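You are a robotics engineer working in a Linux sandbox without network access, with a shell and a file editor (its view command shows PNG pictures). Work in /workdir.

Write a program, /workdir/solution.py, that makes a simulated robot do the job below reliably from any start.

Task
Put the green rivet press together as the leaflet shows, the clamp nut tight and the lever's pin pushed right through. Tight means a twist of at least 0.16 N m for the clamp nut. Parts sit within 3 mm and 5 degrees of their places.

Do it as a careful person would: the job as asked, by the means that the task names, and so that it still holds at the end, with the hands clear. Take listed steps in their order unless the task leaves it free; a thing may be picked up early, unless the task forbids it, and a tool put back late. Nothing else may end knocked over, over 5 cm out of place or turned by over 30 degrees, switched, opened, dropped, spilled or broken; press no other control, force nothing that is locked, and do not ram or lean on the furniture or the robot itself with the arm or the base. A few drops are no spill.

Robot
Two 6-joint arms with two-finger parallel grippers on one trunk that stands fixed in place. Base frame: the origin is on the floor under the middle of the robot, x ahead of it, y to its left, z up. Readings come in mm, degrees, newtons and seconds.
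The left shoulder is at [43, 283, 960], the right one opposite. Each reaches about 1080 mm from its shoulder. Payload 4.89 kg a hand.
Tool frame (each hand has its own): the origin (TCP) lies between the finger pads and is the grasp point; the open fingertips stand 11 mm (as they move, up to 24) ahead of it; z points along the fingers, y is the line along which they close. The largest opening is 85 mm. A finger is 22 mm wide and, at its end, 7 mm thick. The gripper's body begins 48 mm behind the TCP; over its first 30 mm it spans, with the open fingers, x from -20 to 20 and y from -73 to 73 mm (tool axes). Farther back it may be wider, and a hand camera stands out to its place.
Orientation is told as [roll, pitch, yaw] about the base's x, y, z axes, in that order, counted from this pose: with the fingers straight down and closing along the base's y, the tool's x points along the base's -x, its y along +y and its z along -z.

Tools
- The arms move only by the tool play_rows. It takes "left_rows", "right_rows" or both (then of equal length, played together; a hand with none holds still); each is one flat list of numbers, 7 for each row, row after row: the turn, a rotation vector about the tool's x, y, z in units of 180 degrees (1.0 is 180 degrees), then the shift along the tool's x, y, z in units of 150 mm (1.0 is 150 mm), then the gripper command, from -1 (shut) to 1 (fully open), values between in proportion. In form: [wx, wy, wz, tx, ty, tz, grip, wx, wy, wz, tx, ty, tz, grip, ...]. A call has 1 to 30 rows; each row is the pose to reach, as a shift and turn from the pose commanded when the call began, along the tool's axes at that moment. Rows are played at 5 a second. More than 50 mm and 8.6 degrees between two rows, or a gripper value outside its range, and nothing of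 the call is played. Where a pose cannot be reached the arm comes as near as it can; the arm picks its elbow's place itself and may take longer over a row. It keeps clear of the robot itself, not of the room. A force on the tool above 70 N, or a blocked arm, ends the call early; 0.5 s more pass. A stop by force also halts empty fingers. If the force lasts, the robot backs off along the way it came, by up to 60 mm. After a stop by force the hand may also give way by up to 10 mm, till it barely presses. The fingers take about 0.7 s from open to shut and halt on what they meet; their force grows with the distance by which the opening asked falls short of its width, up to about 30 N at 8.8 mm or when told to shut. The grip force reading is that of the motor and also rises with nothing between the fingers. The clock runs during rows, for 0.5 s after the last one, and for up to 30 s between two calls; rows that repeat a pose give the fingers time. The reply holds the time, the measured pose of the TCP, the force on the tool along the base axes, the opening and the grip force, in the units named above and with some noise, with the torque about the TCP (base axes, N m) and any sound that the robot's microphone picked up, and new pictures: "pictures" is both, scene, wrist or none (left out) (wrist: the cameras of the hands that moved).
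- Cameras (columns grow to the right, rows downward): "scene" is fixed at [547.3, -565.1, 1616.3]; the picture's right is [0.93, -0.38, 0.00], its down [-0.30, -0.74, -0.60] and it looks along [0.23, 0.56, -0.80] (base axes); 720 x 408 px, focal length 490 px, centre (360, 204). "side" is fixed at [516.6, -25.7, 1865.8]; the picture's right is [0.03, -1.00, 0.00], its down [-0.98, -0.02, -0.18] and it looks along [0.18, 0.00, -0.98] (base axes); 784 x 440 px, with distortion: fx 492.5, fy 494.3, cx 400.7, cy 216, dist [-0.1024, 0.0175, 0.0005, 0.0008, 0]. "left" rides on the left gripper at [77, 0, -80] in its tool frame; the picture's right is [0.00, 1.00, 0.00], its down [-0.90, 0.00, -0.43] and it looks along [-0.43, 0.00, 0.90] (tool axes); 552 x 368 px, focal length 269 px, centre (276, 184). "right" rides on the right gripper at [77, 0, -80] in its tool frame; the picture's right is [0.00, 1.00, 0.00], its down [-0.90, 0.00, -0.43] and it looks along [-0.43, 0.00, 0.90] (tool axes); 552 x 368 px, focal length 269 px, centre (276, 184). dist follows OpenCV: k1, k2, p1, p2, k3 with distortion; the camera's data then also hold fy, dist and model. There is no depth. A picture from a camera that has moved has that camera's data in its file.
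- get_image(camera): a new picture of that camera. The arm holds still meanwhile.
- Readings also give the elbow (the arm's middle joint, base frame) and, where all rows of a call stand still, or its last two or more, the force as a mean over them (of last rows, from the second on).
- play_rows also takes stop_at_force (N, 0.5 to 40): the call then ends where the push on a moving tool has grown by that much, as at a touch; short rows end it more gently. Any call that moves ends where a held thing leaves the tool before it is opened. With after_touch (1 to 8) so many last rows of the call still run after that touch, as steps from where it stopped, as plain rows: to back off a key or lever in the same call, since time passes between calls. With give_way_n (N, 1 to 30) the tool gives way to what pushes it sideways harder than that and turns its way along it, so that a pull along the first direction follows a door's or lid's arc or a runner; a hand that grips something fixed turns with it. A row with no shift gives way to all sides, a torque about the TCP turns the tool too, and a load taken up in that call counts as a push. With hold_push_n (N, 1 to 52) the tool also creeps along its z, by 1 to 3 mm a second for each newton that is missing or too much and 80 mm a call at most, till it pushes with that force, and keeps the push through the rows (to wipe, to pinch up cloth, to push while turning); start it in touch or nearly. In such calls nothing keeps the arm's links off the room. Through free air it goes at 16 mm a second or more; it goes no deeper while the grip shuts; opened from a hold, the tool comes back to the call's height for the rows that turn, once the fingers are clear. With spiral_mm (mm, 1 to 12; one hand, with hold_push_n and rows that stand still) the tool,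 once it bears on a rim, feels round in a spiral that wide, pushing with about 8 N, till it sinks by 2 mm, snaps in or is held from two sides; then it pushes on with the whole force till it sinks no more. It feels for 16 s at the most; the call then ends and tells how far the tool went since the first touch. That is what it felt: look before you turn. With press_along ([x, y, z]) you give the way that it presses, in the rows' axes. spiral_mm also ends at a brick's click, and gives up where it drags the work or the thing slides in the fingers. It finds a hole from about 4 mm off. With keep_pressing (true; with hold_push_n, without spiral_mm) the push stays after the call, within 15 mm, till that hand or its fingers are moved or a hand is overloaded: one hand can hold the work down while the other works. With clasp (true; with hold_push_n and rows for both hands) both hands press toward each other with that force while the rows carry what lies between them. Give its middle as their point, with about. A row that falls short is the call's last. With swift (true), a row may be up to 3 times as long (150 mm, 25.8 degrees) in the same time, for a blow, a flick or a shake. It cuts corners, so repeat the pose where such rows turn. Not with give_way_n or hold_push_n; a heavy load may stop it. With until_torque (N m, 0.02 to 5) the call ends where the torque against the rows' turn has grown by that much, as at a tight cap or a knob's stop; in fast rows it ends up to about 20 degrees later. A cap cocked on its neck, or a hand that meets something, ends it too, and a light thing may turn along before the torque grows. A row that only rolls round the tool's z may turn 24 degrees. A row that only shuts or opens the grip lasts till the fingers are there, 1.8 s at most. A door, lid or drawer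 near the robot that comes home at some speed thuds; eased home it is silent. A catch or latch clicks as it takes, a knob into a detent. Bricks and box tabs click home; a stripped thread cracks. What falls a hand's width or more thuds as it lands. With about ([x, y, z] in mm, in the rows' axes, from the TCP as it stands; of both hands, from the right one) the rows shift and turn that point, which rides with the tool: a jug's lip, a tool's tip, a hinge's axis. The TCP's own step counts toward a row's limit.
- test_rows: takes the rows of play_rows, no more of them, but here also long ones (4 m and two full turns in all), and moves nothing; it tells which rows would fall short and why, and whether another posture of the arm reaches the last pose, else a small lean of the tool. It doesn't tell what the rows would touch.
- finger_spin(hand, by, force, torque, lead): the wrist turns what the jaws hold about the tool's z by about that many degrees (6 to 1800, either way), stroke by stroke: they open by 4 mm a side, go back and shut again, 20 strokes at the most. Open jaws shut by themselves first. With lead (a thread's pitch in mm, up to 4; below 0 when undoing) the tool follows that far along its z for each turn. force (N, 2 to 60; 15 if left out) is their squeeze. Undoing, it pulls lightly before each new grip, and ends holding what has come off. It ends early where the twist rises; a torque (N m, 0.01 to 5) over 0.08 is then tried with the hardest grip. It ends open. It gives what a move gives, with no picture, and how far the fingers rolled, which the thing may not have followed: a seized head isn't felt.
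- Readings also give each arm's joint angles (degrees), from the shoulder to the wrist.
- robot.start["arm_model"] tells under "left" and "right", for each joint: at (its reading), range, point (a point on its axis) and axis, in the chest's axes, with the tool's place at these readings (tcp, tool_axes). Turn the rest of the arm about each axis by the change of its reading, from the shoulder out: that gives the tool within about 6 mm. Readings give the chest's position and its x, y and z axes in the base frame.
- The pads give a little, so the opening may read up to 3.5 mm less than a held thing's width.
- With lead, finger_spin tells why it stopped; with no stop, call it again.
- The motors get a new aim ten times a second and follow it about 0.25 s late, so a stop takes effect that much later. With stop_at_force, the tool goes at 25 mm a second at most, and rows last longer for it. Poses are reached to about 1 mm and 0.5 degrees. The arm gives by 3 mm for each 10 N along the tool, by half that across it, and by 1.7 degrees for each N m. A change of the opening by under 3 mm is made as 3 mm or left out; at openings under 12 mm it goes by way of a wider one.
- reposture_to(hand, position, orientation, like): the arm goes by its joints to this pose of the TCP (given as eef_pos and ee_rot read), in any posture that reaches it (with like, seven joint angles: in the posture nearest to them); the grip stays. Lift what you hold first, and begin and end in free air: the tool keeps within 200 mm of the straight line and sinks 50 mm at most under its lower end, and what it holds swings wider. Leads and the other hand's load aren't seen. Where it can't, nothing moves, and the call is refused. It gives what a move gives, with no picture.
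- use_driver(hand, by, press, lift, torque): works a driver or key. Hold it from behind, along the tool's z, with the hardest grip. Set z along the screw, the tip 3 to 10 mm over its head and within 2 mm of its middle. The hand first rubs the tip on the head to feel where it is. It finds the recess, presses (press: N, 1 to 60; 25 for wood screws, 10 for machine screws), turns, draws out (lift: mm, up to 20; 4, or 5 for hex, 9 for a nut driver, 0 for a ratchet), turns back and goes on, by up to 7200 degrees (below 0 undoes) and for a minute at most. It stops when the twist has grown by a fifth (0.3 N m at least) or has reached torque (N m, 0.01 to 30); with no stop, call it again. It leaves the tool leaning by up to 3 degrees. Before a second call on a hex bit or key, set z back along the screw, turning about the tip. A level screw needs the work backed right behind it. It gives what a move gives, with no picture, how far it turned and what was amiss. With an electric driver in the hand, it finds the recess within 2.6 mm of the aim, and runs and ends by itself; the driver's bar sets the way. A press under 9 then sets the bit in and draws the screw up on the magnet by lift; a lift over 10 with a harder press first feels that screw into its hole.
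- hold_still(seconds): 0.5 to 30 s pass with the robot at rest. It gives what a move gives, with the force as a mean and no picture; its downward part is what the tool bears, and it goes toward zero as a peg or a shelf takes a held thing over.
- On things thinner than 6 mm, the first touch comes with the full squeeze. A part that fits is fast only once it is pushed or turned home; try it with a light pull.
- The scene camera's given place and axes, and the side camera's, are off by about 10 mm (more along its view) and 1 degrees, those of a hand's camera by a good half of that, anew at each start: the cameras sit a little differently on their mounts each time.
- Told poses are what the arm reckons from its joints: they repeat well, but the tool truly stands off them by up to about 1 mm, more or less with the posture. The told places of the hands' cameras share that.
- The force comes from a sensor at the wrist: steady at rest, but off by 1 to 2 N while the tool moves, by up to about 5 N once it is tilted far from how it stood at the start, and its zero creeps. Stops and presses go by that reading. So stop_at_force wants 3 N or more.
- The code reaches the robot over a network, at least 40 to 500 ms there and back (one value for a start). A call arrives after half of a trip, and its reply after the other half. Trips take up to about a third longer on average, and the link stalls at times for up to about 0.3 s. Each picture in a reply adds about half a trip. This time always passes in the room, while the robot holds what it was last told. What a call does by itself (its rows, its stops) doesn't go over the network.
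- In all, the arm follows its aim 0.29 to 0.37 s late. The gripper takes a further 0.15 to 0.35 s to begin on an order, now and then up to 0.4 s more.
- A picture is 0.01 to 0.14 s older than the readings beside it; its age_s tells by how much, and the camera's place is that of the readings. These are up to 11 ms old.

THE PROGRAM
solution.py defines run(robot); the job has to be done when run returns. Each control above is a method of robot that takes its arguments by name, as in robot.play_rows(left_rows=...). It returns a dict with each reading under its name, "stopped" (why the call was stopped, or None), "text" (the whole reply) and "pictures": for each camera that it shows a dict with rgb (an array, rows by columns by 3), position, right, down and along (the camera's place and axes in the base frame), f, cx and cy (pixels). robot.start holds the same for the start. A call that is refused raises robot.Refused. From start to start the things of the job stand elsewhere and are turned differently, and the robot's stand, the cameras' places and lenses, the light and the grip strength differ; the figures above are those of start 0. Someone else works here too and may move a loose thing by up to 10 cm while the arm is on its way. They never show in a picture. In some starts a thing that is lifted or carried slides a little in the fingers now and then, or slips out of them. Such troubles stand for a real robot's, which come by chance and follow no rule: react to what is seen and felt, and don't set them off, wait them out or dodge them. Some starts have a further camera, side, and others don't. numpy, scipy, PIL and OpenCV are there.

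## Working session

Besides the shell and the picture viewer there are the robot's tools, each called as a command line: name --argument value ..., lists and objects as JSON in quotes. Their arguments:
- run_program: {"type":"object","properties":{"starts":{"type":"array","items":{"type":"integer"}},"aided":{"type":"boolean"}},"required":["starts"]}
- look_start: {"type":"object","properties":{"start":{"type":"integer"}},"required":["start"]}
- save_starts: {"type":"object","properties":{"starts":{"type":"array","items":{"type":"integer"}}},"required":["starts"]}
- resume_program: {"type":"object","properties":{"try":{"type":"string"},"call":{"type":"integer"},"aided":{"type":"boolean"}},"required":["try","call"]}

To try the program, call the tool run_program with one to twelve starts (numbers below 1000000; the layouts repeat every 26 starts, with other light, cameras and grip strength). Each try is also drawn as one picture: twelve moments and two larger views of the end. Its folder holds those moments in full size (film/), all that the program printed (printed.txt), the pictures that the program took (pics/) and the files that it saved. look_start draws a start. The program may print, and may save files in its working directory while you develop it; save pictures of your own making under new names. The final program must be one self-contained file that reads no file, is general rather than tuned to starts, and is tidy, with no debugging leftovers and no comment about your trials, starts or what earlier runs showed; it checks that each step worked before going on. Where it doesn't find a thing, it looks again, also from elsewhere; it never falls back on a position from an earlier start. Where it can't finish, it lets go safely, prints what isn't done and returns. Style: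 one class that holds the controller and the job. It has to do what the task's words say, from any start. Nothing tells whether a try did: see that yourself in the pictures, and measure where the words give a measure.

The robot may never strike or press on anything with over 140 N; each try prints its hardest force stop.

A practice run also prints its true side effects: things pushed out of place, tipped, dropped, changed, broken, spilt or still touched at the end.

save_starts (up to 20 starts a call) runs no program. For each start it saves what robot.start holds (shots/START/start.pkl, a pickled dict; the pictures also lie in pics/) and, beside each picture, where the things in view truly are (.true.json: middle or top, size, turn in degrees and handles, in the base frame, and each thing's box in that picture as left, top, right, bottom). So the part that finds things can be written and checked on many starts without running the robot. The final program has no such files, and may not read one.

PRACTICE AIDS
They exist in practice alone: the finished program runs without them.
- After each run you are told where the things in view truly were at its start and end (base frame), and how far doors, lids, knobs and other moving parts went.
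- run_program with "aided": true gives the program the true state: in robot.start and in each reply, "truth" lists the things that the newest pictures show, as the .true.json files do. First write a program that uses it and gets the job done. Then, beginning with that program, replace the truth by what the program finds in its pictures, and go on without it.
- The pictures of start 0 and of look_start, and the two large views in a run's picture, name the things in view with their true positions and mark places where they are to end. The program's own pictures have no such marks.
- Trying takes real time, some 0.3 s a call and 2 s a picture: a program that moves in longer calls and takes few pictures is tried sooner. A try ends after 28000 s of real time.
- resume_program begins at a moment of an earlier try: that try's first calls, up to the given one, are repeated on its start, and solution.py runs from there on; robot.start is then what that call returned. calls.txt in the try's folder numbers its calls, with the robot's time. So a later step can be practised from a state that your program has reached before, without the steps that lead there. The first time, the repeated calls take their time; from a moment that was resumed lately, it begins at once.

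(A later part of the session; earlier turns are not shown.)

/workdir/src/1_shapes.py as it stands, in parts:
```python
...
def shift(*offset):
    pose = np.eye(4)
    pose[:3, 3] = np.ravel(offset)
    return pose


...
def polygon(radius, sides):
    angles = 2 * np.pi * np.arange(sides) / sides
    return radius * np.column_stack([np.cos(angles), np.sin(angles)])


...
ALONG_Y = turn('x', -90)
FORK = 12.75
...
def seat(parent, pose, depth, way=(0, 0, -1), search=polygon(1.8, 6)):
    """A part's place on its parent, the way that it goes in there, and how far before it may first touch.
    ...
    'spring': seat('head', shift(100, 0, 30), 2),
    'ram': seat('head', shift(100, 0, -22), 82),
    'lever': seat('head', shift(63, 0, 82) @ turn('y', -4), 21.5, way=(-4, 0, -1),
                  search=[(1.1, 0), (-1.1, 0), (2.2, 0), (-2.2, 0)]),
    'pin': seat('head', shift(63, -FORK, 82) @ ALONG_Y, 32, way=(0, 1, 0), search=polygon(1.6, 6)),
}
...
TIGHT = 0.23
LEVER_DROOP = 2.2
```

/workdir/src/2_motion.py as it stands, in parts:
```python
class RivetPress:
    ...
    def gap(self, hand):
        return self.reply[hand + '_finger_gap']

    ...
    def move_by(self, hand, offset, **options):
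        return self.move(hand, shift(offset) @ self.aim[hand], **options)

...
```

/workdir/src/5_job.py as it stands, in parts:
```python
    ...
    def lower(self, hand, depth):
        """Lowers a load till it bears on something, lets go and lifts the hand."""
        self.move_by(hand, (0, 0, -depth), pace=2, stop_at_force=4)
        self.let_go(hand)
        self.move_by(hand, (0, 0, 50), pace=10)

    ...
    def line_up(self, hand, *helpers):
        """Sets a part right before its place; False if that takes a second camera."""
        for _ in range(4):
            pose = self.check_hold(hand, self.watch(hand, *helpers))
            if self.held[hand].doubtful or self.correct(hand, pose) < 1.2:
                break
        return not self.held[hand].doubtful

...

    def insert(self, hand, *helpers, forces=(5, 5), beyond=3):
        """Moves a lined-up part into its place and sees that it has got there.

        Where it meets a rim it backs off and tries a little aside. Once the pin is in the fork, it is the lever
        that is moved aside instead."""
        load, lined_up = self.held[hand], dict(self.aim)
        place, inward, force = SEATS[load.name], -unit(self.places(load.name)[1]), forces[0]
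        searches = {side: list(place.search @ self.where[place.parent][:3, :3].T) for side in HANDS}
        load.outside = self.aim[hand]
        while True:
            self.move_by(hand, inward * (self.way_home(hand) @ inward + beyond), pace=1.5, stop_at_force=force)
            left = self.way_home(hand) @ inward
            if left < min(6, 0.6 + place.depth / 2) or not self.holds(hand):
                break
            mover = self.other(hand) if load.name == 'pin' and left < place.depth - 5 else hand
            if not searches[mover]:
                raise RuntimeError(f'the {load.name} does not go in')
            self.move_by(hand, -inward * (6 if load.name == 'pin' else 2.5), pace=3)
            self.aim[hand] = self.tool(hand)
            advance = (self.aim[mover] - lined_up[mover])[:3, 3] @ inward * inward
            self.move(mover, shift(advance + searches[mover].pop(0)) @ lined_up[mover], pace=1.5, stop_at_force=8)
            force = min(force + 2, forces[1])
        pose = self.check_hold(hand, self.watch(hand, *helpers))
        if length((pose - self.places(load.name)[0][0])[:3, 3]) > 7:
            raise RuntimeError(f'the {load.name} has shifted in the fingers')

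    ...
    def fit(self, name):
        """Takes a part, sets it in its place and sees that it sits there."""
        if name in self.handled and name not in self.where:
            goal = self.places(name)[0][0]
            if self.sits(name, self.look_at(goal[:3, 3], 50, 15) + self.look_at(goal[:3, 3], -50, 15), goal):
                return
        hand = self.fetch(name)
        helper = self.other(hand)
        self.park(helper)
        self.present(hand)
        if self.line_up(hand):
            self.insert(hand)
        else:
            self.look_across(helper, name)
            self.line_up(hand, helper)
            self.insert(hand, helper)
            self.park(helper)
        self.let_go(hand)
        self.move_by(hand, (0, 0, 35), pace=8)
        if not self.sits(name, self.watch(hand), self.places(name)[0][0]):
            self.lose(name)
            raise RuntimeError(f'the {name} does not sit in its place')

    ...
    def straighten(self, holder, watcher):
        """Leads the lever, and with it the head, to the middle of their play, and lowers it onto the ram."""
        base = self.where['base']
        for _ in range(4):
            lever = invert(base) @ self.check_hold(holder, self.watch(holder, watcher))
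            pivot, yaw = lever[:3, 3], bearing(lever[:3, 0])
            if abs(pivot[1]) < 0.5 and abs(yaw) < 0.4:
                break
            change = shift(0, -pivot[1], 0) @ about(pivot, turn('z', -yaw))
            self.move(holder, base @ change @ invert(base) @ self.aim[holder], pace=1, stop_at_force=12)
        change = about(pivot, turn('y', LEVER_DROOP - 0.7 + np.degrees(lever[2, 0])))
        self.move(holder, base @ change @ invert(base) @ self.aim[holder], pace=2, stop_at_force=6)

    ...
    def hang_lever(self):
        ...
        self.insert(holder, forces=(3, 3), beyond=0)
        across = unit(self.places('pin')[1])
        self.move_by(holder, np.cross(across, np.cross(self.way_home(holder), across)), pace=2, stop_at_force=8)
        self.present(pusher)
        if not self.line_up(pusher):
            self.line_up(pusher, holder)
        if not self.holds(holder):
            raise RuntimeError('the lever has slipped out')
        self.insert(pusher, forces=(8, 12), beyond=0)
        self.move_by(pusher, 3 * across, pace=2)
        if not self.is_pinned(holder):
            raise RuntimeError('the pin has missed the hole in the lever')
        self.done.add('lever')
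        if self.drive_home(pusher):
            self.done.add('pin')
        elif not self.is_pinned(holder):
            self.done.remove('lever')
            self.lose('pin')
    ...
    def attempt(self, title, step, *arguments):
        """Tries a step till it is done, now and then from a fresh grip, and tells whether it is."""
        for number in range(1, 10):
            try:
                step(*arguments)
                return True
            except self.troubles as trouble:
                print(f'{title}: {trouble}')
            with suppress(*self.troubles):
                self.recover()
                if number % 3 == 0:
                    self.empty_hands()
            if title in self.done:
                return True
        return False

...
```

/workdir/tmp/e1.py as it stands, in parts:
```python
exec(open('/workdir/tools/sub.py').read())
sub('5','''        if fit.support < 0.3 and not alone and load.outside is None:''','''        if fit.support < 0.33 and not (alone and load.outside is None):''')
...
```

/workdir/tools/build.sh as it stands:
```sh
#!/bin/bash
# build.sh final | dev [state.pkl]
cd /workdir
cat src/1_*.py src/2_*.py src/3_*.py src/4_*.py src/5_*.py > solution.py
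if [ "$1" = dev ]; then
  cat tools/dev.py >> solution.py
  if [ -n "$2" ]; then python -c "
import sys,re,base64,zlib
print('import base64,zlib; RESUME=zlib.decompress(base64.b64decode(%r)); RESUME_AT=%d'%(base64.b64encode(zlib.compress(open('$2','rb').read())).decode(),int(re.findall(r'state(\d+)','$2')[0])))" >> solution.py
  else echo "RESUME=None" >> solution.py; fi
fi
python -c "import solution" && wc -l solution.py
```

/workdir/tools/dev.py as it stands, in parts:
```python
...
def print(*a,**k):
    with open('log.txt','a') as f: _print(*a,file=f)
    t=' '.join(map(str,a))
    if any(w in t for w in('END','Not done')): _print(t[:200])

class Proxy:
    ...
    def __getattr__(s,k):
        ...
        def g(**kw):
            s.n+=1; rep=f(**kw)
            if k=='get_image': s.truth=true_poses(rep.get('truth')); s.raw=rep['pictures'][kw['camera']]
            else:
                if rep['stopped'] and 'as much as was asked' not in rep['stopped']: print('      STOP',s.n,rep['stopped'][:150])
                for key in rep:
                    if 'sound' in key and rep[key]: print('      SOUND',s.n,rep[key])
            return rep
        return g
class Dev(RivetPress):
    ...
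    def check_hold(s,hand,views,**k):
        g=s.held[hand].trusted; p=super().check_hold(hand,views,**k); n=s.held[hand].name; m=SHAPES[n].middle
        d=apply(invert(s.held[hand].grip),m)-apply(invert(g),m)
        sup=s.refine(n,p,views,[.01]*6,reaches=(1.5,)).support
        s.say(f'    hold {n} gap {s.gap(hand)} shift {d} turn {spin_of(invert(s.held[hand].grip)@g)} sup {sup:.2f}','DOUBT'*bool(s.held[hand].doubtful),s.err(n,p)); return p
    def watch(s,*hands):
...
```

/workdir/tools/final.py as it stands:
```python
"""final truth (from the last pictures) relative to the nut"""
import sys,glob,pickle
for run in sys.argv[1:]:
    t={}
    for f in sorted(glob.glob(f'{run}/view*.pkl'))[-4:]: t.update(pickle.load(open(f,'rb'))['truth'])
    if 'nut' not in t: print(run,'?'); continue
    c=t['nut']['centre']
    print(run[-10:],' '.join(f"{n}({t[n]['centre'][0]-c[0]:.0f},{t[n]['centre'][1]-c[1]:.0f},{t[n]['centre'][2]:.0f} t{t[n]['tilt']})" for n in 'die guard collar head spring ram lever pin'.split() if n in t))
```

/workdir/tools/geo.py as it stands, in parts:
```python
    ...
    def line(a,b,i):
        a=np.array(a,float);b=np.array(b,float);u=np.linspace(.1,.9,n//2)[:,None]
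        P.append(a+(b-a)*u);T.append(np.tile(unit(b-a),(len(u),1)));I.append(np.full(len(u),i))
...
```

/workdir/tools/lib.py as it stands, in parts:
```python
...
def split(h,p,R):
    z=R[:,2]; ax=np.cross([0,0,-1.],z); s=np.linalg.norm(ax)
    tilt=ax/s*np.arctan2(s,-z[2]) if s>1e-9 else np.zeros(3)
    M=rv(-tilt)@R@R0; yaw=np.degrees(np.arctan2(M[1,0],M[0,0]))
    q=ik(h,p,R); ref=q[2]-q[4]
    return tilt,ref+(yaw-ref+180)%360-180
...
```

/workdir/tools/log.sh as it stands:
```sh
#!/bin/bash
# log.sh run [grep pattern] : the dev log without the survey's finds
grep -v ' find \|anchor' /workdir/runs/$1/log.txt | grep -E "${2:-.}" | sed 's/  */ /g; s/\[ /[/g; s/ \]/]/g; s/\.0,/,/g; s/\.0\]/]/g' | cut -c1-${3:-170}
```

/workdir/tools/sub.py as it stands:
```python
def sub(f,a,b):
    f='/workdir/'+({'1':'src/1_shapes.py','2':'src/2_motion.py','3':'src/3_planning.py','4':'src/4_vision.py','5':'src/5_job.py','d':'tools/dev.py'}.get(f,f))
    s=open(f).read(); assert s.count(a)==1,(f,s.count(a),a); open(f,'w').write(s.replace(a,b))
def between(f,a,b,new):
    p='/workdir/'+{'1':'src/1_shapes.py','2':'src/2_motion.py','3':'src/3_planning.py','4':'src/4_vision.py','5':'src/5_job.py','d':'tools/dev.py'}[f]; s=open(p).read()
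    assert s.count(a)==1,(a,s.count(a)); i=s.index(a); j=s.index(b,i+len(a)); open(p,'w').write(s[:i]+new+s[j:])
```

```bash
cd /workdir && cat > tmp/e2.py <<'E'
exec(open('/workdir/tools/sub.py').read())
sub('1','''    'ram': seat('head', shift(100, 0, -22), 82),''','''    'ram': seat('head', shift(100, 0, -22), 82,
                search=np.vstack([polygon(1.8, 6)] + [(far, (0, 0)) for far in polygon(4, 8)])),''')
sub('1','''                  search=[(1.1, 0), (-1.1, 0), (2.2, 0), (-2.2, 0)]),
    'pin': seat('head', shift(63, -FORK, 82) @ ALONG_Y, 32, way=(0, 1, 0), search=polygon(1.6, 6)),''','''                  search=[(side * far, 0) for far in (1.1, 2.2, 0.5, 1.6, 3) for side in (1, -1)]),
    'pin': seat('head', shift(63, -FORK, 82) @ ALONG_Y, 32, way=(0, 1, 0),
                search=np.vstack([polygon(1.6, 6), polygon(2.8, 10)])),''')
sub('5','''    def insert(self, hand, *helpers, forces=(5, 5), beyond=3):
        """Moves a lined-up part into its place and sees that it has got there.
''','''    def insert(self, hand, *helpers, forces=(5, 5), beyond=3, short=6):
        """Moves a lined-up part into its place and sees that it has got there, or falls only so far short.
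''')
sub('5','''left < min(6, 0.6''','''left < min(short, 0.6''')
sub('5','''[:3, 3]) > 7:''','''[:3, 3]) > 1.25 * short:''')
sub('5','''forces=(8, 12), beyond=0)
        self.move_by(pusher, 3 * across, pace=2)''','''forces=(10, 14), beyond=2, short=11)
        self.move_by(pusher, 3 * across, pace=2)''')
sub('5','''        if self.line_up(hand):
            self.insert(hand)''','''        if name != 'spring' and self.line_up(hand):
            self.insert(hand)''')
sub('5','''        """Leads the lever, and with it the head, to the middle of their play, and lowers it onto the ram."""''','''        """Leads the head by the lever to the middle of its play, and lowers the lever onto the ram."""''')
sub('5','''            if abs(pivot[1]) < 0.5 and abs(yaw) < 0.4:
                break
            change = shift(0, -pivot[1], 0) @''','''            if abs(pivot[1] + BACKLASH) < 0.5 and abs(yaw) < 0.4:
                break
            change = shift(0, -pivot[1] - BACKLASH, 0) @''')
sub('1','''LEVER_DROOP = 2.2
''','''LEVER_DROOP = 2.2
BACKLASH = 0.35
''')
sub('5','range(1, 10):','range(1, 16):')
sub('d','''                for key in rep:
                    if 'sound' in key and rep[key]: print('      SOUND',s.n,rep[key])
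''','''                for line in rep['text'].split(chr(10)):
                    if any(w in line.lower() for w in('sound','heard','microphone','thud','click','crack')): print('      SOUND',s.n,line[:150])
''')
sub('d',"hold {n} gap {s.gap(hand)} shift","hold {n} gap {s.gap(hand)} F {s.reply[hand+\"_grip_force\"]} shift")
E
python tmp/e2.py && tools/build.sh dev
```

```text
1732 solution.py
```

run_program --starts '[9,14,15,16,17,18,19,1]' --aided true

```text
start 9: the program ran to its end; ended at 1221 s after 515 calls; force stops 0; side effects: none; picture: runs/039_start9/film.png
truly, at the start (base frame, mm): brass rivet die middle [880.0, -220.0, 793.0], turned -90.0 degrees; die guard middle [861.0, 223.0, 749.0], turned 65.0 degrees; column collar middle [884.0, 119.0, 770.0], turned -85.0 degrees; press head middle [729.0, 259.0, 786.0], turned 98.0 degrees; return spring middle [665.0, -339.0, 755.0], turned -75.0 degrees; press ram middle [748.0, -421.0, 787.0], turned -63.0 degrees; press lever middle [753.0, -267.0, 751.0], turned 100.0 degrees; pivot pin middle [951.0, -257.0, 748.0], turned -82.0 degrees; clamp nut middle [999.0, 98.0, 748.0], turned 172.0 degrees
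truly, at the end (base frame, mm): brass rivet die middle [790.0, -50.0, 763.0], turned -91.0 degrees; die guard middle [790.0, -50.0, 769.0], turned 27.0 degrees; column collar middle [790.0, 50.0, 790.0], turned -160.0 degrees; press head middle [790.0, 11.0, 866.0], turned -90.0 degrees; return spring middle [790.0, -50.0, 864.0], turned 28.0 degrees; press ram middle [790.0, -50.0, 844.0], turned -4.0 degrees; press lever middle [790.0, -115.0, 898.0], turned -90.0 degrees; pivot pin middle [780.0, -13.0, 901.0], turned -90.0 degrees; clamp nut middle [790.0, 50.0, 858.0], turned -170.0 degrees
[515 1221s] END cpu 164

start 14: the program ran to its end; ended at 1243 s after 500 calls; force stops 0; side effects: none; picture: runs/039_start14/film.png
truly, at the start (base frame, mm): brass rivet die middle [880.0, -270.0, 793.0], turned -90.0 degrees; die guard middle [682.0, 94.0, 749.0], turned 141.0 degrees; column collar middle [809.0, 301.0, 770.0], turned 97.0 degrees; press head middle [662.0, 181.0, 786.0], turned 7.0 degrees; return spring middle [911.0, -142.0, 755.0], turned 51.0 degrees; press ram middle [679.0, -91.0, 787.0], turned 123.0 degrees; press lever middle [705.0, -310.0, 758.0], turned -90.0 degrees; pivot pin middle [958.0, -326.0, 748.0], turned -88.0 degrees; clamp nut middle [970.0, 54.0, 748.0], turned -162.0 degrees
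truly, at the end (base frame, mm): brass rivet die middle [790.0, -100.0, 763.0], turned -45.0 degrees; die guard middle [791.0, -99.0, 769.0], turned 126.0 degrees; column collar middle [790.0, 0.0, 790.0], turned 22.0 degrees; press head middle [790.0, -39.0, 866.0], turned -90.0 degrees; return spring middle [790.0, -100.0, 864.0], turned 110.0 degrees; press ram middle [791.0, -100.0, 844.0], turned 168.0 degrees; press lever middle [790.0, -166.0, 897.0], turned -90.0 degrees; pivot pin middle [780.0, -64.0, 901.0], turned -89.0 degrees; clamp nut middle [790.0, 0.0, 858.0], turned -167.0 degrees
[500 1243s] END cpu 172

start 15: the program ran to its end; ended at 1642 s after 632 calls; force stops 0; side effects: none; picture: runs/039_start15/film.png
truly, at the start (base frame, mm): brass rivet die middle [880.0, -170.0, 793.0], turned -90.0 degrees; die guard middle [899.0, 342.0, 749.0], turned -82.0 degrees; column collar middle [924.0, 162.0, 770.0], turned 162.0 degrees; press head middle [709.0, 305.0, 786.0], turned 46.0 degrees; return spring middle [772.0, -288.0, 755.0], turned 69.0 degrees; press ram middle [932.0, -82.0, 787.0], turned 170.0 degrees; press lever middle [705.0, -210.0, 758.0], turned -90.0 degrees; pivot pin middle [779.0, -209.0, 748.0], turned -110.0 degrees; clamp nut middle [924.0, 249.0, 748.0], turned -171.0 degrees
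truly, at the end (base frame, mm): brass rivet die middle [790.0, 0.0, 763.0], turned -108.0 degrees; die guard middle [790.0, 1.0, 769.0], turned -126.0 degrees; column collar middle [790.0, 100.0, 790.0], turned 133.0 degrees; press head middle [790.0, 60.0, 866.0], turned -90.0 degrees; return spring middle [790.0, -1.0, 864.0], turned -19.0 degrees; press ram middle [789.0, 0.0, 844.0], turned -131.0 degrees; press lever middle [790.0, -67.0, 898.0], turned -90.0 degrees; pivot pin middle [779.0, 35.0, 901.0], turned -89.0 degrees; clamp nut middle [790.0, 100.0, 858.0], turned 141.0 degrees
[632 1642s] END cpu 256

start 16: the program ran to its end; ended at 1235 s after 523 calls; force stops 0; side effects: none; picture: runs/039_start16/film.png
truly, at the start (base frame, mm): brass rivet die middle [880.0, -170.0, 793.0], turned -90.0 degrees; die guard middle [940.0, 253.0, 749.0], turned 136.0 degrees; column collar middle [748.0, 419.0, 770.0], turned 38.0 degrees; press head middle [703.0, 260.0, 786.0], turned -168.0 degrees; return spring middle [622.0, 60.0, 755.0], turned 2.0 degrees; press ram middle [684.0, -103.0, 787.0], turned 72.0 degrees; press lever middle [657.0, -288.0, 751.0], turned 110.0 degrees; pivot pin middle [826.0, -295.0, 748.0], turned -66.0 degrees; clamp nut middle [911.0, 132.0, 748.0], turned -118.0 degrees
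truly, at the end (base frame, mm): brass rivet die middle [790.0, 0.0, 763.0], turned -45.0 degrees; die guard middle [790.0, 0.0, 769.0], turned 136.0 degrees; column collar middle [790.0, 100.0, 790.0], turned -50.0 degrees; press head middle [791.0, 60.0, 866.0], turned -90.0 degrees; return spring middle [791.0, 0.0, 864.0], turned 62.0 degrees; press ram middle [791.0, 0.0, 844.0], turned 133.0 degrees; press lever middle [790.0, -66.0, 898.0], turned -90.0 degrees; pivot pin middle [780.0, 36.0, 901.0], turned -90.0 degrees; clamp nut middle [790.0, 100.0, 858.0], turned -121.0 degrees
[523 1235s] END cpu 218

start 17: the program ran to its end; ended at 1403 s after 544 calls; force stops 0; side effects: none; picture: runs/039_start17/film.png
truly, at the start (base frame, mm): brass rivet die middle [880.0, -220.0, 793.0], turned -90.0 degrees; die guard middle [985.0, 295.0, 749.0], turned 48.0 degrees; column collar middle [662.0, -3.0, 770.0], turned 63.0 degrees; press head middle [794.0, 367.0, 786.0], turned -150.0 degrees; return spring middle [607.0, -154.0, 755.0], turned 78.0 degrees; press ram middle [725.0, 20.0, 787.0], turned 126.0 degrees; press lever middle [705.0, -260.0, 758.0], turned -90.0 degrees; pivot pin middle [790.0, -261.0, 748.0], turned -72.0 degrees; clamp nut middle [829.0, 191.0, 748.0], turned 57.0 degrees
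truly, at the end (base frame, mm): brass rivet die middle [790.0, -50.0, 763.0], turned -45.0 degrees; die guard middle [790.0, -50.0, 769.0], turned 47.0 degrees; column collar middle [790.0, 50.0, 790.0], turned 107.0 degrees; press head middle [790.0, 10.0, 866.0], turned -90.0 degrees; return spring middle [791.0, -50.0, 864.0], turned 159.0 degrees; press ram middle [791.0, -50.0, 844.0], turned -174.0 degrees; press lever middle [790.0, -116.0, 898.0], turned -90.0 degrees; pivot pin middle [780.0, -14.0, 901.0], turned -89.0 degrees; clamp nut middle [790.0, 50.0, 858.0], turned 21.0 degrees
[544 1403s] END cpu 179

start 18: the program ran to its end; ended at 1285 s after 566 calls; force stops 0; side effects: none; picture: runs/039_start18/film.png
truly, at the start (base frame, mm): brass rivet die middle [880.0, -270.0, 793.0], turned -90.0 degrees; die guard middle [899.0, 104.0, 749.0], turned -8.0 degrees; column collar middle [709.0, -12.0, 770.0], turned 167.0 degrees; press head middle [689.0, 125.0, 786.0], turned 64.0 degrees; return spring middle [979.0, -320.0, 755.0], turned -73.0 degrees; press ram middle [904.0, -123.0, 787.0], turned -6.0 degrees; press lever middle [635.0, -249.0, 751.0], turned -108.0 degrees; pivot pin middle [764.0, -443.0, 748.0], turned -118.0 degrees; clamp nut middle [956.0, 287.0, 748.0], turned -91.0 degrees
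truly, at the end (base frame, mm): brass rivet die middle [790.0, -100.0, 763.0], turned -45.0 degrees; die guard middle [790.0, -100.0, 769.0], turned 11.0 degrees; column collar middle [790.0, 0.0, 790.0], turned -148.0 degrees; press head middle [790.0, -40.0, 866.0], turned -91.0 degrees; return spring middle [789.0, -100.0, 864.0], turned 14.0 degrees; press ram middle [789.0, -100.0, 844.0], turned 80.0 degrees; press lever middle [790.0, -166.0, 898.0], turned -90.0 degrees; pivot pin middle [779.0, -64.0, 901.0], turned -90.0 degrees; clamp nut middle [790.0, 0.0, 858.0], turned -124.0 degrees
[566 1285s] END cpu 185

start 19: the program ran to its end; ended at 1408 s after 613 calls; force stops 0; side effects: none; picture: runs/039_start19/film.png
truly, at the start (base frame, mm): brass rivet die middle [930.0, -120.0, 793.0], turned -90.0 degrees; die guard middle [976.0, 493.0, 749.0], turned -165.0 degrees; column collar middle [868.0, -53.0, 770.0], turned 56.0 degrees; press head middle [979.0, 165.0, 786.0], turned 76.0 degrees; return spring middle [764.0, -12.0, 755.0], turned 92.0 degrees; press ram middle [691.0, 22.0, 787.0], turned -56.0 degrees; press lever middle [755.0, -160.0, 758.0], turned -90.0 degrees; pivot pin middle [938.0, -286.0, 748.0], turned -100.0 degrees; clamp nut middle [733.0, 268.0, 748.0], turned 153.0 degrees
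truly, at the end (base frame, mm): brass rivet die middle [840.0, 50.0, 763.0], turned -60.0 degrees; die guard middle [841.0, 50.0, 769.0], turned -165.0 degrees; column collar middle [840.0, 149.0, 790.0], turned 15.0 degrees; press head middle [840.0, 111.0, 866.0], turned -90.0 degrees; return spring middle [840.0, 49.0, 864.0], turned 77.0 degrees; press ram middle [840.0, 51.0, 844.0], turned -132.0 degrees; press lever middle [840.0, -16.0, 898.0], turned -90.0 degrees; pivot pin middle [829.0, 86.0, 901.0], turned -88.0 degrees; clamp nut middle [840.0, 150.0, 858.0], turned 119.0 degrees
[613 1408s] END cpu 184

start 1: the program ran to its end; ended at 1699 s after 647 calls; force stops 0; side effects: none; picture: runs/039_start1/film.png
truly, at the start (base frame, mm): brass rivet die middle [930.0, -220.0, 793.0], turned -90.0 degrees; die guard middle [762.0, 192.0, 749.0], turned -65.0 degrees; column collar middle [1058.0, 261.0, 770.0], turned 147.0 degrees; press head middle [992.0, 64.0, 786.0], turned 127.0 degrees; return spring middle [876.0, 168.0, 755.0], turned 89.0 degrees; press ram middle [818.0, -293.0, 787.0], turned -124.0 degrees; press lever middle [755.0, -260.0, 758.0], turned -90.0 degrees; pivot pin middle [989.0, -311.0, 748.0], turned -67.0 degrees; clamp nut middle [948.0, 332.0, 748.0], turned -11.0 degrees
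truly, at the end (base frame, mm): brass rivet die middle [840.0, -50.0, 763.0], turned -46.0 degrees; die guard middle [840.0, -50.0, 769.0], turned -65.0 degrees; column collar middle [840.0, 50.0, 790.0], turned 88.0 degrees; press head middle [840.0, 10.0, 866.0], turned -90.0 degrees; return spring middle [840.0, -50.0, 864.0], turned 174.0 degrees; press ram middle [840.0, -50.0, 844.0], turned 132.0 degrees; press lever middle [840.0, -116.0, 898.0], turned -90.0 degrees; pivot pin middle [830.0, -14.0, 901.0], turned -90.0 degrees; clamp nut middle [840.0, 50.0, 858.0], turned -45.0 degrees
[647 1699s] END cpu 266
```

```bash
cd /workdir; python tools/final.py runs/039*; for s in 9 14 15 16 17 18 19 1; do echo == $s; tools/log.sh 039_start$s 'TROUBLE|LOSE|PECKS|DOUBT|STOP|SOUND|SHORT|RELAY|ROLL|nip|home|push pin|refind' 150 | grep -v 'torque grew'; done
```

```text
039_start1 die(0,-100,763 t0) guard(0,-100,769 t0) collar(0,0,790 t0) head(0,-40,866 t1) spring(0,-100,864 t1) ram(0,-100,844 t1) lever(0,-166,898 t2) pin(-10,-64,901 t90)
39_start14 die(0,-100,763 t0) guard(1,-99,769 t0) collar(0,0,790 t0) head(0,-39,866 t1) spring(0,-100,864 t1) ram(1,-100,844 t2) lever(0,-166,897 t3) pin(-10,-64,901 t90)
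39_start15 die(0,-100,763 t0) guard(0,-99,769 t0) collar(0,0,790 t0) head(0,-40,866 t1) spring(0,-101,864 t179) ram(-1,-100,844 t1) lever(0,-167,898 t2) pin(-11,-65,901 t90)
39_start16 die(0,-100,763 t0) guard(0,-100,769 t0) collar(0,0,790 t0) head(1,-40,866 t1) spring(1,-100,864 t1) ram(1,-100,844 t1) lever(0,-166,898 t2) pin(-10,-64,901 t90)
39_start17 die(0,-100,763 t0) guard(0,-100,769 t0) collar(0,0,790 t0) head(0,-40,866 t1) spring(1,-100,864 t1) ram(1,-100,844 t1) lever(0,-166,898 t2) pin(-10,-64,901 t90)
39_start18 die(0,-100,763 t0) guard(0,-100,769 t0) collar(0,0,790 t0) head(0,-40,866 t1) spring(-1,-100,864 t1) ram(-1,-100,844 t1) lever(0,-166,898 t2) pin(-11,-64,901 t90)
39_start19 die(0,-100,763 t0) guard(1,-100,769 t0) collar(0,-1,790 t0) head(0,-39,866 t1) spring(0,-101,864 t1) ram(0,-99,844 t1) lever(0,-166,898 t2) pin(-11,-64,901 t90)
039_start9 die(0,-100,763 t0) guard(0,-100,769 t0) collar(0,0,790 t0) head(0,-39,866 t1) spring(0,-100,864 t1) ram(0,-100,844 t1) lever(0,-165,898 t2) pin(-10,-63,901 t90)
== 9
[333 858s] nip True 1 2 2 2 2 2 17 19 21 23 22 25 27
[400 999s] RELAY pin right cost 4.3 open 36 w 18 pick [933.2 -259.1 768.2] yaw 8 lean 0 -> [623.1 -0. 768.3] yaw 0 lean 0 1s
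[478 1152s] push lever PECKS 22.0 0.2 [-1.1, -0.8, -2.9]
[485 1166s] push pin 0.7 [-7.1, -0.8, -0.2]
[493 1183s] home False [0. 3. -24.8] [-1.6, -1.4, 1.3]
== 14
[325 882s] nip True 1 1 1 1 1 2 26 29
[366 951s] push spring PECKS 1.5 1.4 1.5 1.5 -1.3 [-1.6, -0.5, 1.8]
[398 1034s] RELAY pin right cost 3.0 open 36 w 18 pick [937.3 -327.1 769.5] yaw 1 lean 10 -> [619.3 -30. 769.5] yaw 0 lean 10 1s
[470 1187s] push pin 0.3 [-5.5, 1.7, 1.2]
[478 1204s] home False [1.2 2.7 -24.9] [-4.5, -0.8, 1.1]
== 15
 STOP 89 stopped in row 8 (right hand): the held thing left the tool; the commanded pose is now the measured one
[89 285s] TROUBLE RuntimeError('the right hand was stopped on its way') ['logged', 'fit', 'present', 'travel']
[89 285s] LOSE die err [-68.2 128.9 -1.2] true [880, -170, 838] yaw -90 tilt 0
[109 337s] refind die [740.6 -63. 749.5] up 0.0 views 1 col 0.38 sup 0.76 err [-1.4 0. -1.5] 19s
[112 347s] refind die [740.7 -62.9 749.5] up 0.0 views 2 col 0.47 sup 0.69 err [-1.3 0.1 -1.5] 18s
[112 347s] RELAY die right cost 3.9 open 52 w 34 pick [739.7 -66.1 768.8] yaw 75 lean 10 -> [639.9 -3.4 768.8] yaw 90 lean 10 3s
[258 666s] push nut PECKS 10.0 0.6 [0.6, 0.7, 0.4]
[381 1022s] nip True 0 0 0 -1 0 -1 11 14 15 15 17 18 19 20 22 24 24
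 STOP 402 stopped in row 10 (right hand): the held thing left the tool; the commanded pose is now the measured one
 SOUND 402 heard: thud
[402 1064s] TROUBLE RuntimeError('the right hand was stopped on its way') ['logged', 'fit', 'present', 'travel']
[402 1064s] LOSE spring err [2.4 48.6 152.2] true [772, -288, 800] yaw 69 tilt 0
[418 1107s] refind spring [573. -587. 753.6] up 1.0 views 1 col 0.00 sup 0.00 err [-437. -126. 2.6] 2s
[421 1115s] refind spring [545.3 -556.8 749.2] up 0.0 views 2 col 0.61 sup 0.50 err [-464.7 -95.8 -1.8] 3s
[424 1124s] refind spring [542.8 -557.1 755.6] up 1.0 views 3 col 0.34 sup 0.25 err [-467.2 -96.1 4.6] 6s
[427 1137s] refind spring [565.6 -491.6 749.2] up 0.0 views 4 col 0.03 sup 0.23 err [-444.4 -30.6 -1.8] 9s
[449 1195s] refind spring [1008.3 -460. 749.2] up -0.0 views 10 col 0.74 sup 0.79 err [-1.7 1. -1.8] 13s
[453 1217s] refind spring [1009. -460.4 749.2] up -0.0 views 11 col 0.79 sup 0.80 err [-1. 0.6 -1.8] 14s
[456 1237s] refind spring [1008.9 -460.3 749.2] up 0.0 views 12 col 0.82 sup 0.79 err [-1.1 0.7 -1.8] 14s
[555 1463s] hold lever gap 10.0 F 34.7 shift [0.8 0.1 -0.3] turn [0. 1.6 0.] sup 0.73 DOUBT err [-0.4 0. -1.] true [704, -210, 803] yaw -90 tilt 3
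 STOP 556 stopped in row 12 (right hand): the held thing left the tool; the commanded pose is now the measured one
 SOUND 556 heard: thud
[556 1467s] TROUBLE RuntimeError('the right hand was stopped on its way') ['logged', 'hang_lever', 'present', 'travel']
[556 1467s] LOSE lever err [56.7 78.2 154.2] true [704, -210, 803] yaw -90 tilt 3
[564 1485s] refind lever [735.5 -169.7 750.] up 1.0 views 1 col 0.84 sup 0.79 err [-0.5 0.3 -1.] 9s
[567 1498s] refind lever [735.5 -169.6 750.] up 1.0 views 2 col 0.91 sup 0.85 err [-0.5 0.4 -1.] 20s
[602 1586s] push pin 0.1 [-7.8, 0.7, 1]
[610 1603s] home False [0.7 4.1 -25.2] [-3.7, -0.8, 1.3]
== 16
[214 555s] push nut PECKS 10.4 0.1 [2.8, 2.3, 0.4]
[351 905s] nip True 1 0 1 0 0 0 7 10 10 12 14 16 17 18 18 20 20 22 23 21 23 20 20 15 13 15 26 25
[417 1040s] RELAY pin right cost 2.9 open 36 w 18 pick [805.2 -304.4 770.2] yaw 23 lean 15 -> [617.2 30. 770.1] yaw 0 lean 15 2s
[497 1189s] push pin 0.7 [-6.2, -1.2, 0.5]
[505 1204s] home False [1.2 2.3 -25.4] [-4.6, -2.2, 2.1]
== 17
[186 549s] hold head gap 42.1 F 36.7 shift [-1.4 0.4 3.6] turn [0. 3.7 0.2] sup 0.71 DOUBT err [-0. -0.1 -0.3] true [789, 9, 919] yaw -90 tilt 4
[351 989s] nip True 3 3 3 4 3 3 16 18 17 18 19 20 20 21 22 24 26 26 29 30
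[418 1142s] RELAY pin right cost 2.9 open 36 w 18 pick [768.1 -267.8 769.3] yaw 20 lean 15 -> [647.2 0. 769.3] yaw 0 lean 15 2s
[506 1323s] push lever PECKS 22.2 22.0 22.4 22.0 22.2 -0.1 [-1.3, 0.8, -2.4]
[515 1342s] push pin -0.7 [-8.8, -1.4, -1.7]
[523 1360s] home False [0.3 3.3 -25.4] [-5, -0.1, -0.1]
== 18
[208 531s] hold head gap 42.1 F 44.4 shift [-1.7 0.3 3.3] turn [-0. 3. 0.] sup 0.74 DOUBT err [0.2 -0.4 1.4] true [789, -41, 918] yaw -90 tilt 3
[370 930s] nip True -2 -1 -1 -1 -1 -1 9 14 13 16 17 18 18 20 21 22 24
[381 953s] LOSE spring err [11.8 51.7 0.8] true [967, -372, 755] yaw -73 tilt 0
[386 960s] refind spring [966.5 -371.6 755.6] up 1.0 views 1 col 0.61 sup 0.86 err [-0.5 0.4 0.6] 1s
[448 1073s] RELAY pin right cost 2.9 open 36 w 18 pick [743. -432.1 770.9] yaw -29 lean 15 -> [647.2 90. 770.6] yaw 0 lean 15 2s
[526 1215s] push lever PECKS 22.7 0.7 [-1.2, -1.7, -2.1]
[535 1232s] push pin -1.6 [-4.4, 0, -0.3]
[543 1248s] home False [1.4 3.1 -24.2] [-3.3, 0.1, -0.1]
== 19
[144 397s] hold guard gap 42.4 F 30.0 shift [1.5 -0.2 -3.3] turn [-0. -1.1 0.] sup 0.71 DOUBT err [-0.8 -0.8 2.4] true [839, 51, 797] yaw -165 tilt 1
[189 490s] RELAY head left cost 5.9 open 40 w 22 pick [979.1 189.6 838.4] yaw -14 lean 15 -> [900.5 346.6 838.2] yaw -135 lean 15 1s
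[384 969s] nip True 1 1 1 0 1 0 10 10 12 14 15 16 19 19 19 21 23 22 11 12 11 21 24 25
[461 1138s] RELAY pin right cost 2.9 open 36 w 18 pick [915.8 -282.1 771.3] yaw -11 lean 15 -> [677.2 30. 771.1] yaw 0 lean 15 2s
[558 1318s] hold lever gap 9.9 F 29.8 shift [-1.4 -0.4 -0.8] turn [-0. 1.4 -0.6] sup 0.62 DOUBT err [-0.9 0.1 0.5] true [838, -15, 908] yaw -91 tilt 3
[558 1318s] push lever PECKS 22.7 22.6 22.7 22.5 22.6 22.2 22.6 0.1 [-1, 0.4, -2.1]
[564 1327s] hold pin gap 15.5 F 29.7 shift [2.5 0.8 0.8] turn [29. -0. -7.8] sup 0.56 DOUBT err [-2.4 -0.2 4.2] true [789, 89, 896] yaw -90 tilt 90
[581 1353s] push pin PECKS 25.0 24.1 10.3 [-1, -0.3, -0.7]
[589 1370s] home False [1.3 2.6 -26.2] [-2.6, 0.5, 0.1]
== 1
[191 576s] RELAY head left cost 5.1 open 44 w 25.5 pick [970.3 90.8 836.8] yaw -53 lean 30 -> [729.8 205.3 836.7] yaw 90 lean 30 0s
[205 600s] hold head gap 25.6 F 20.0 shift [4.1 0.3 1.1] turn [0. 5.5 0.1] sup 0.65 DOUBT err [-0.7 0.2 0.2] true [990, 66, 828] yaw 127 tilt 6
[258 724s] push nut PECKS 9.9 -0.5 [-0.2, 1.1, 0.8]
[375 1074s] nip True -1 -1 -1 0 0 0 18 24 22 25
 STOP 435 stopped in row 17 (right hand): the held thing left the tool; the commanded pose is now the measured one
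 SOUND 435 heard: thud
[435 1219s] TROUBLE RuntimeError('the right hand was stopped on its way') ['logged', 'fit', 'present', 'travel']
[435 1219s] LOSE ram err [20.7 215.1 123.] true [818, -294, 831] yaw -124 tilt 0
[451 1252s] refind ram [859. -181.5 750.8] up 0.1 views 1 col 0.53 sup 0.71 err [-1. -0.5 0.8] 4s
[454 1260s] refind ram [846.6 -181.7 770.8] up 0.1 views 2 col 0.27 sup 0.58 err [-13.4 -0.7 20.8] 7s
[457 1275s] RELAY ram right cost 4.3 open 23 w 14 pick [869.3 -215.4 791.5] yaw -69 lean 10 -> [710.9 -41. 771.5] yaw -45 lean 10 1s
[461 1288s] LOSE ram err [3.8 -20. 20.8] true [860, -181, 750] yaw -2 tilt 84
[465 1297s] refind ram [859.7 -180.8 750.8] up 0.1 views 1 col 0.47 sup 0.70 err [-0.3 0.2 0.8] 4s
[468 1304s] refind ram [856.6 -182. 750.9] up 0.1 views 2 col 0.40 sup 0.66 err [-3.4 -1. 0.9] 7s
[468 1304s] RELAY ram right cost 5.7 open 32 w 14 pick [860.6 -193.1 772.] yaw -250 lean -20 -> [708.3 -38.3 771.9] yaw -225 lean -20 1s
[506 1396s] hold ram gap 27.2 F 20.1 shift [3.5 0.1 -1.9] turn [-0. 2.4 -0.] sup 0.75 DOUBT err [1. -0.8 2.9] true [839, -49, 935] yaw 132 tilt 3
[528 1447s] RELAY pin right cost 6.2 open 26 w 8 pick [994.7 -309.7 770.2] yaw 21 lean 15 -> [706.2 0. 770.3] yaw 0 lean 15 1s
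[617 1637s] push pin -1.3 [-5.7, 0.3, 0.9]
[625 1656s] home False [1.1 3.2 -24.9] [-5.6, -0.3, 0.5]
```

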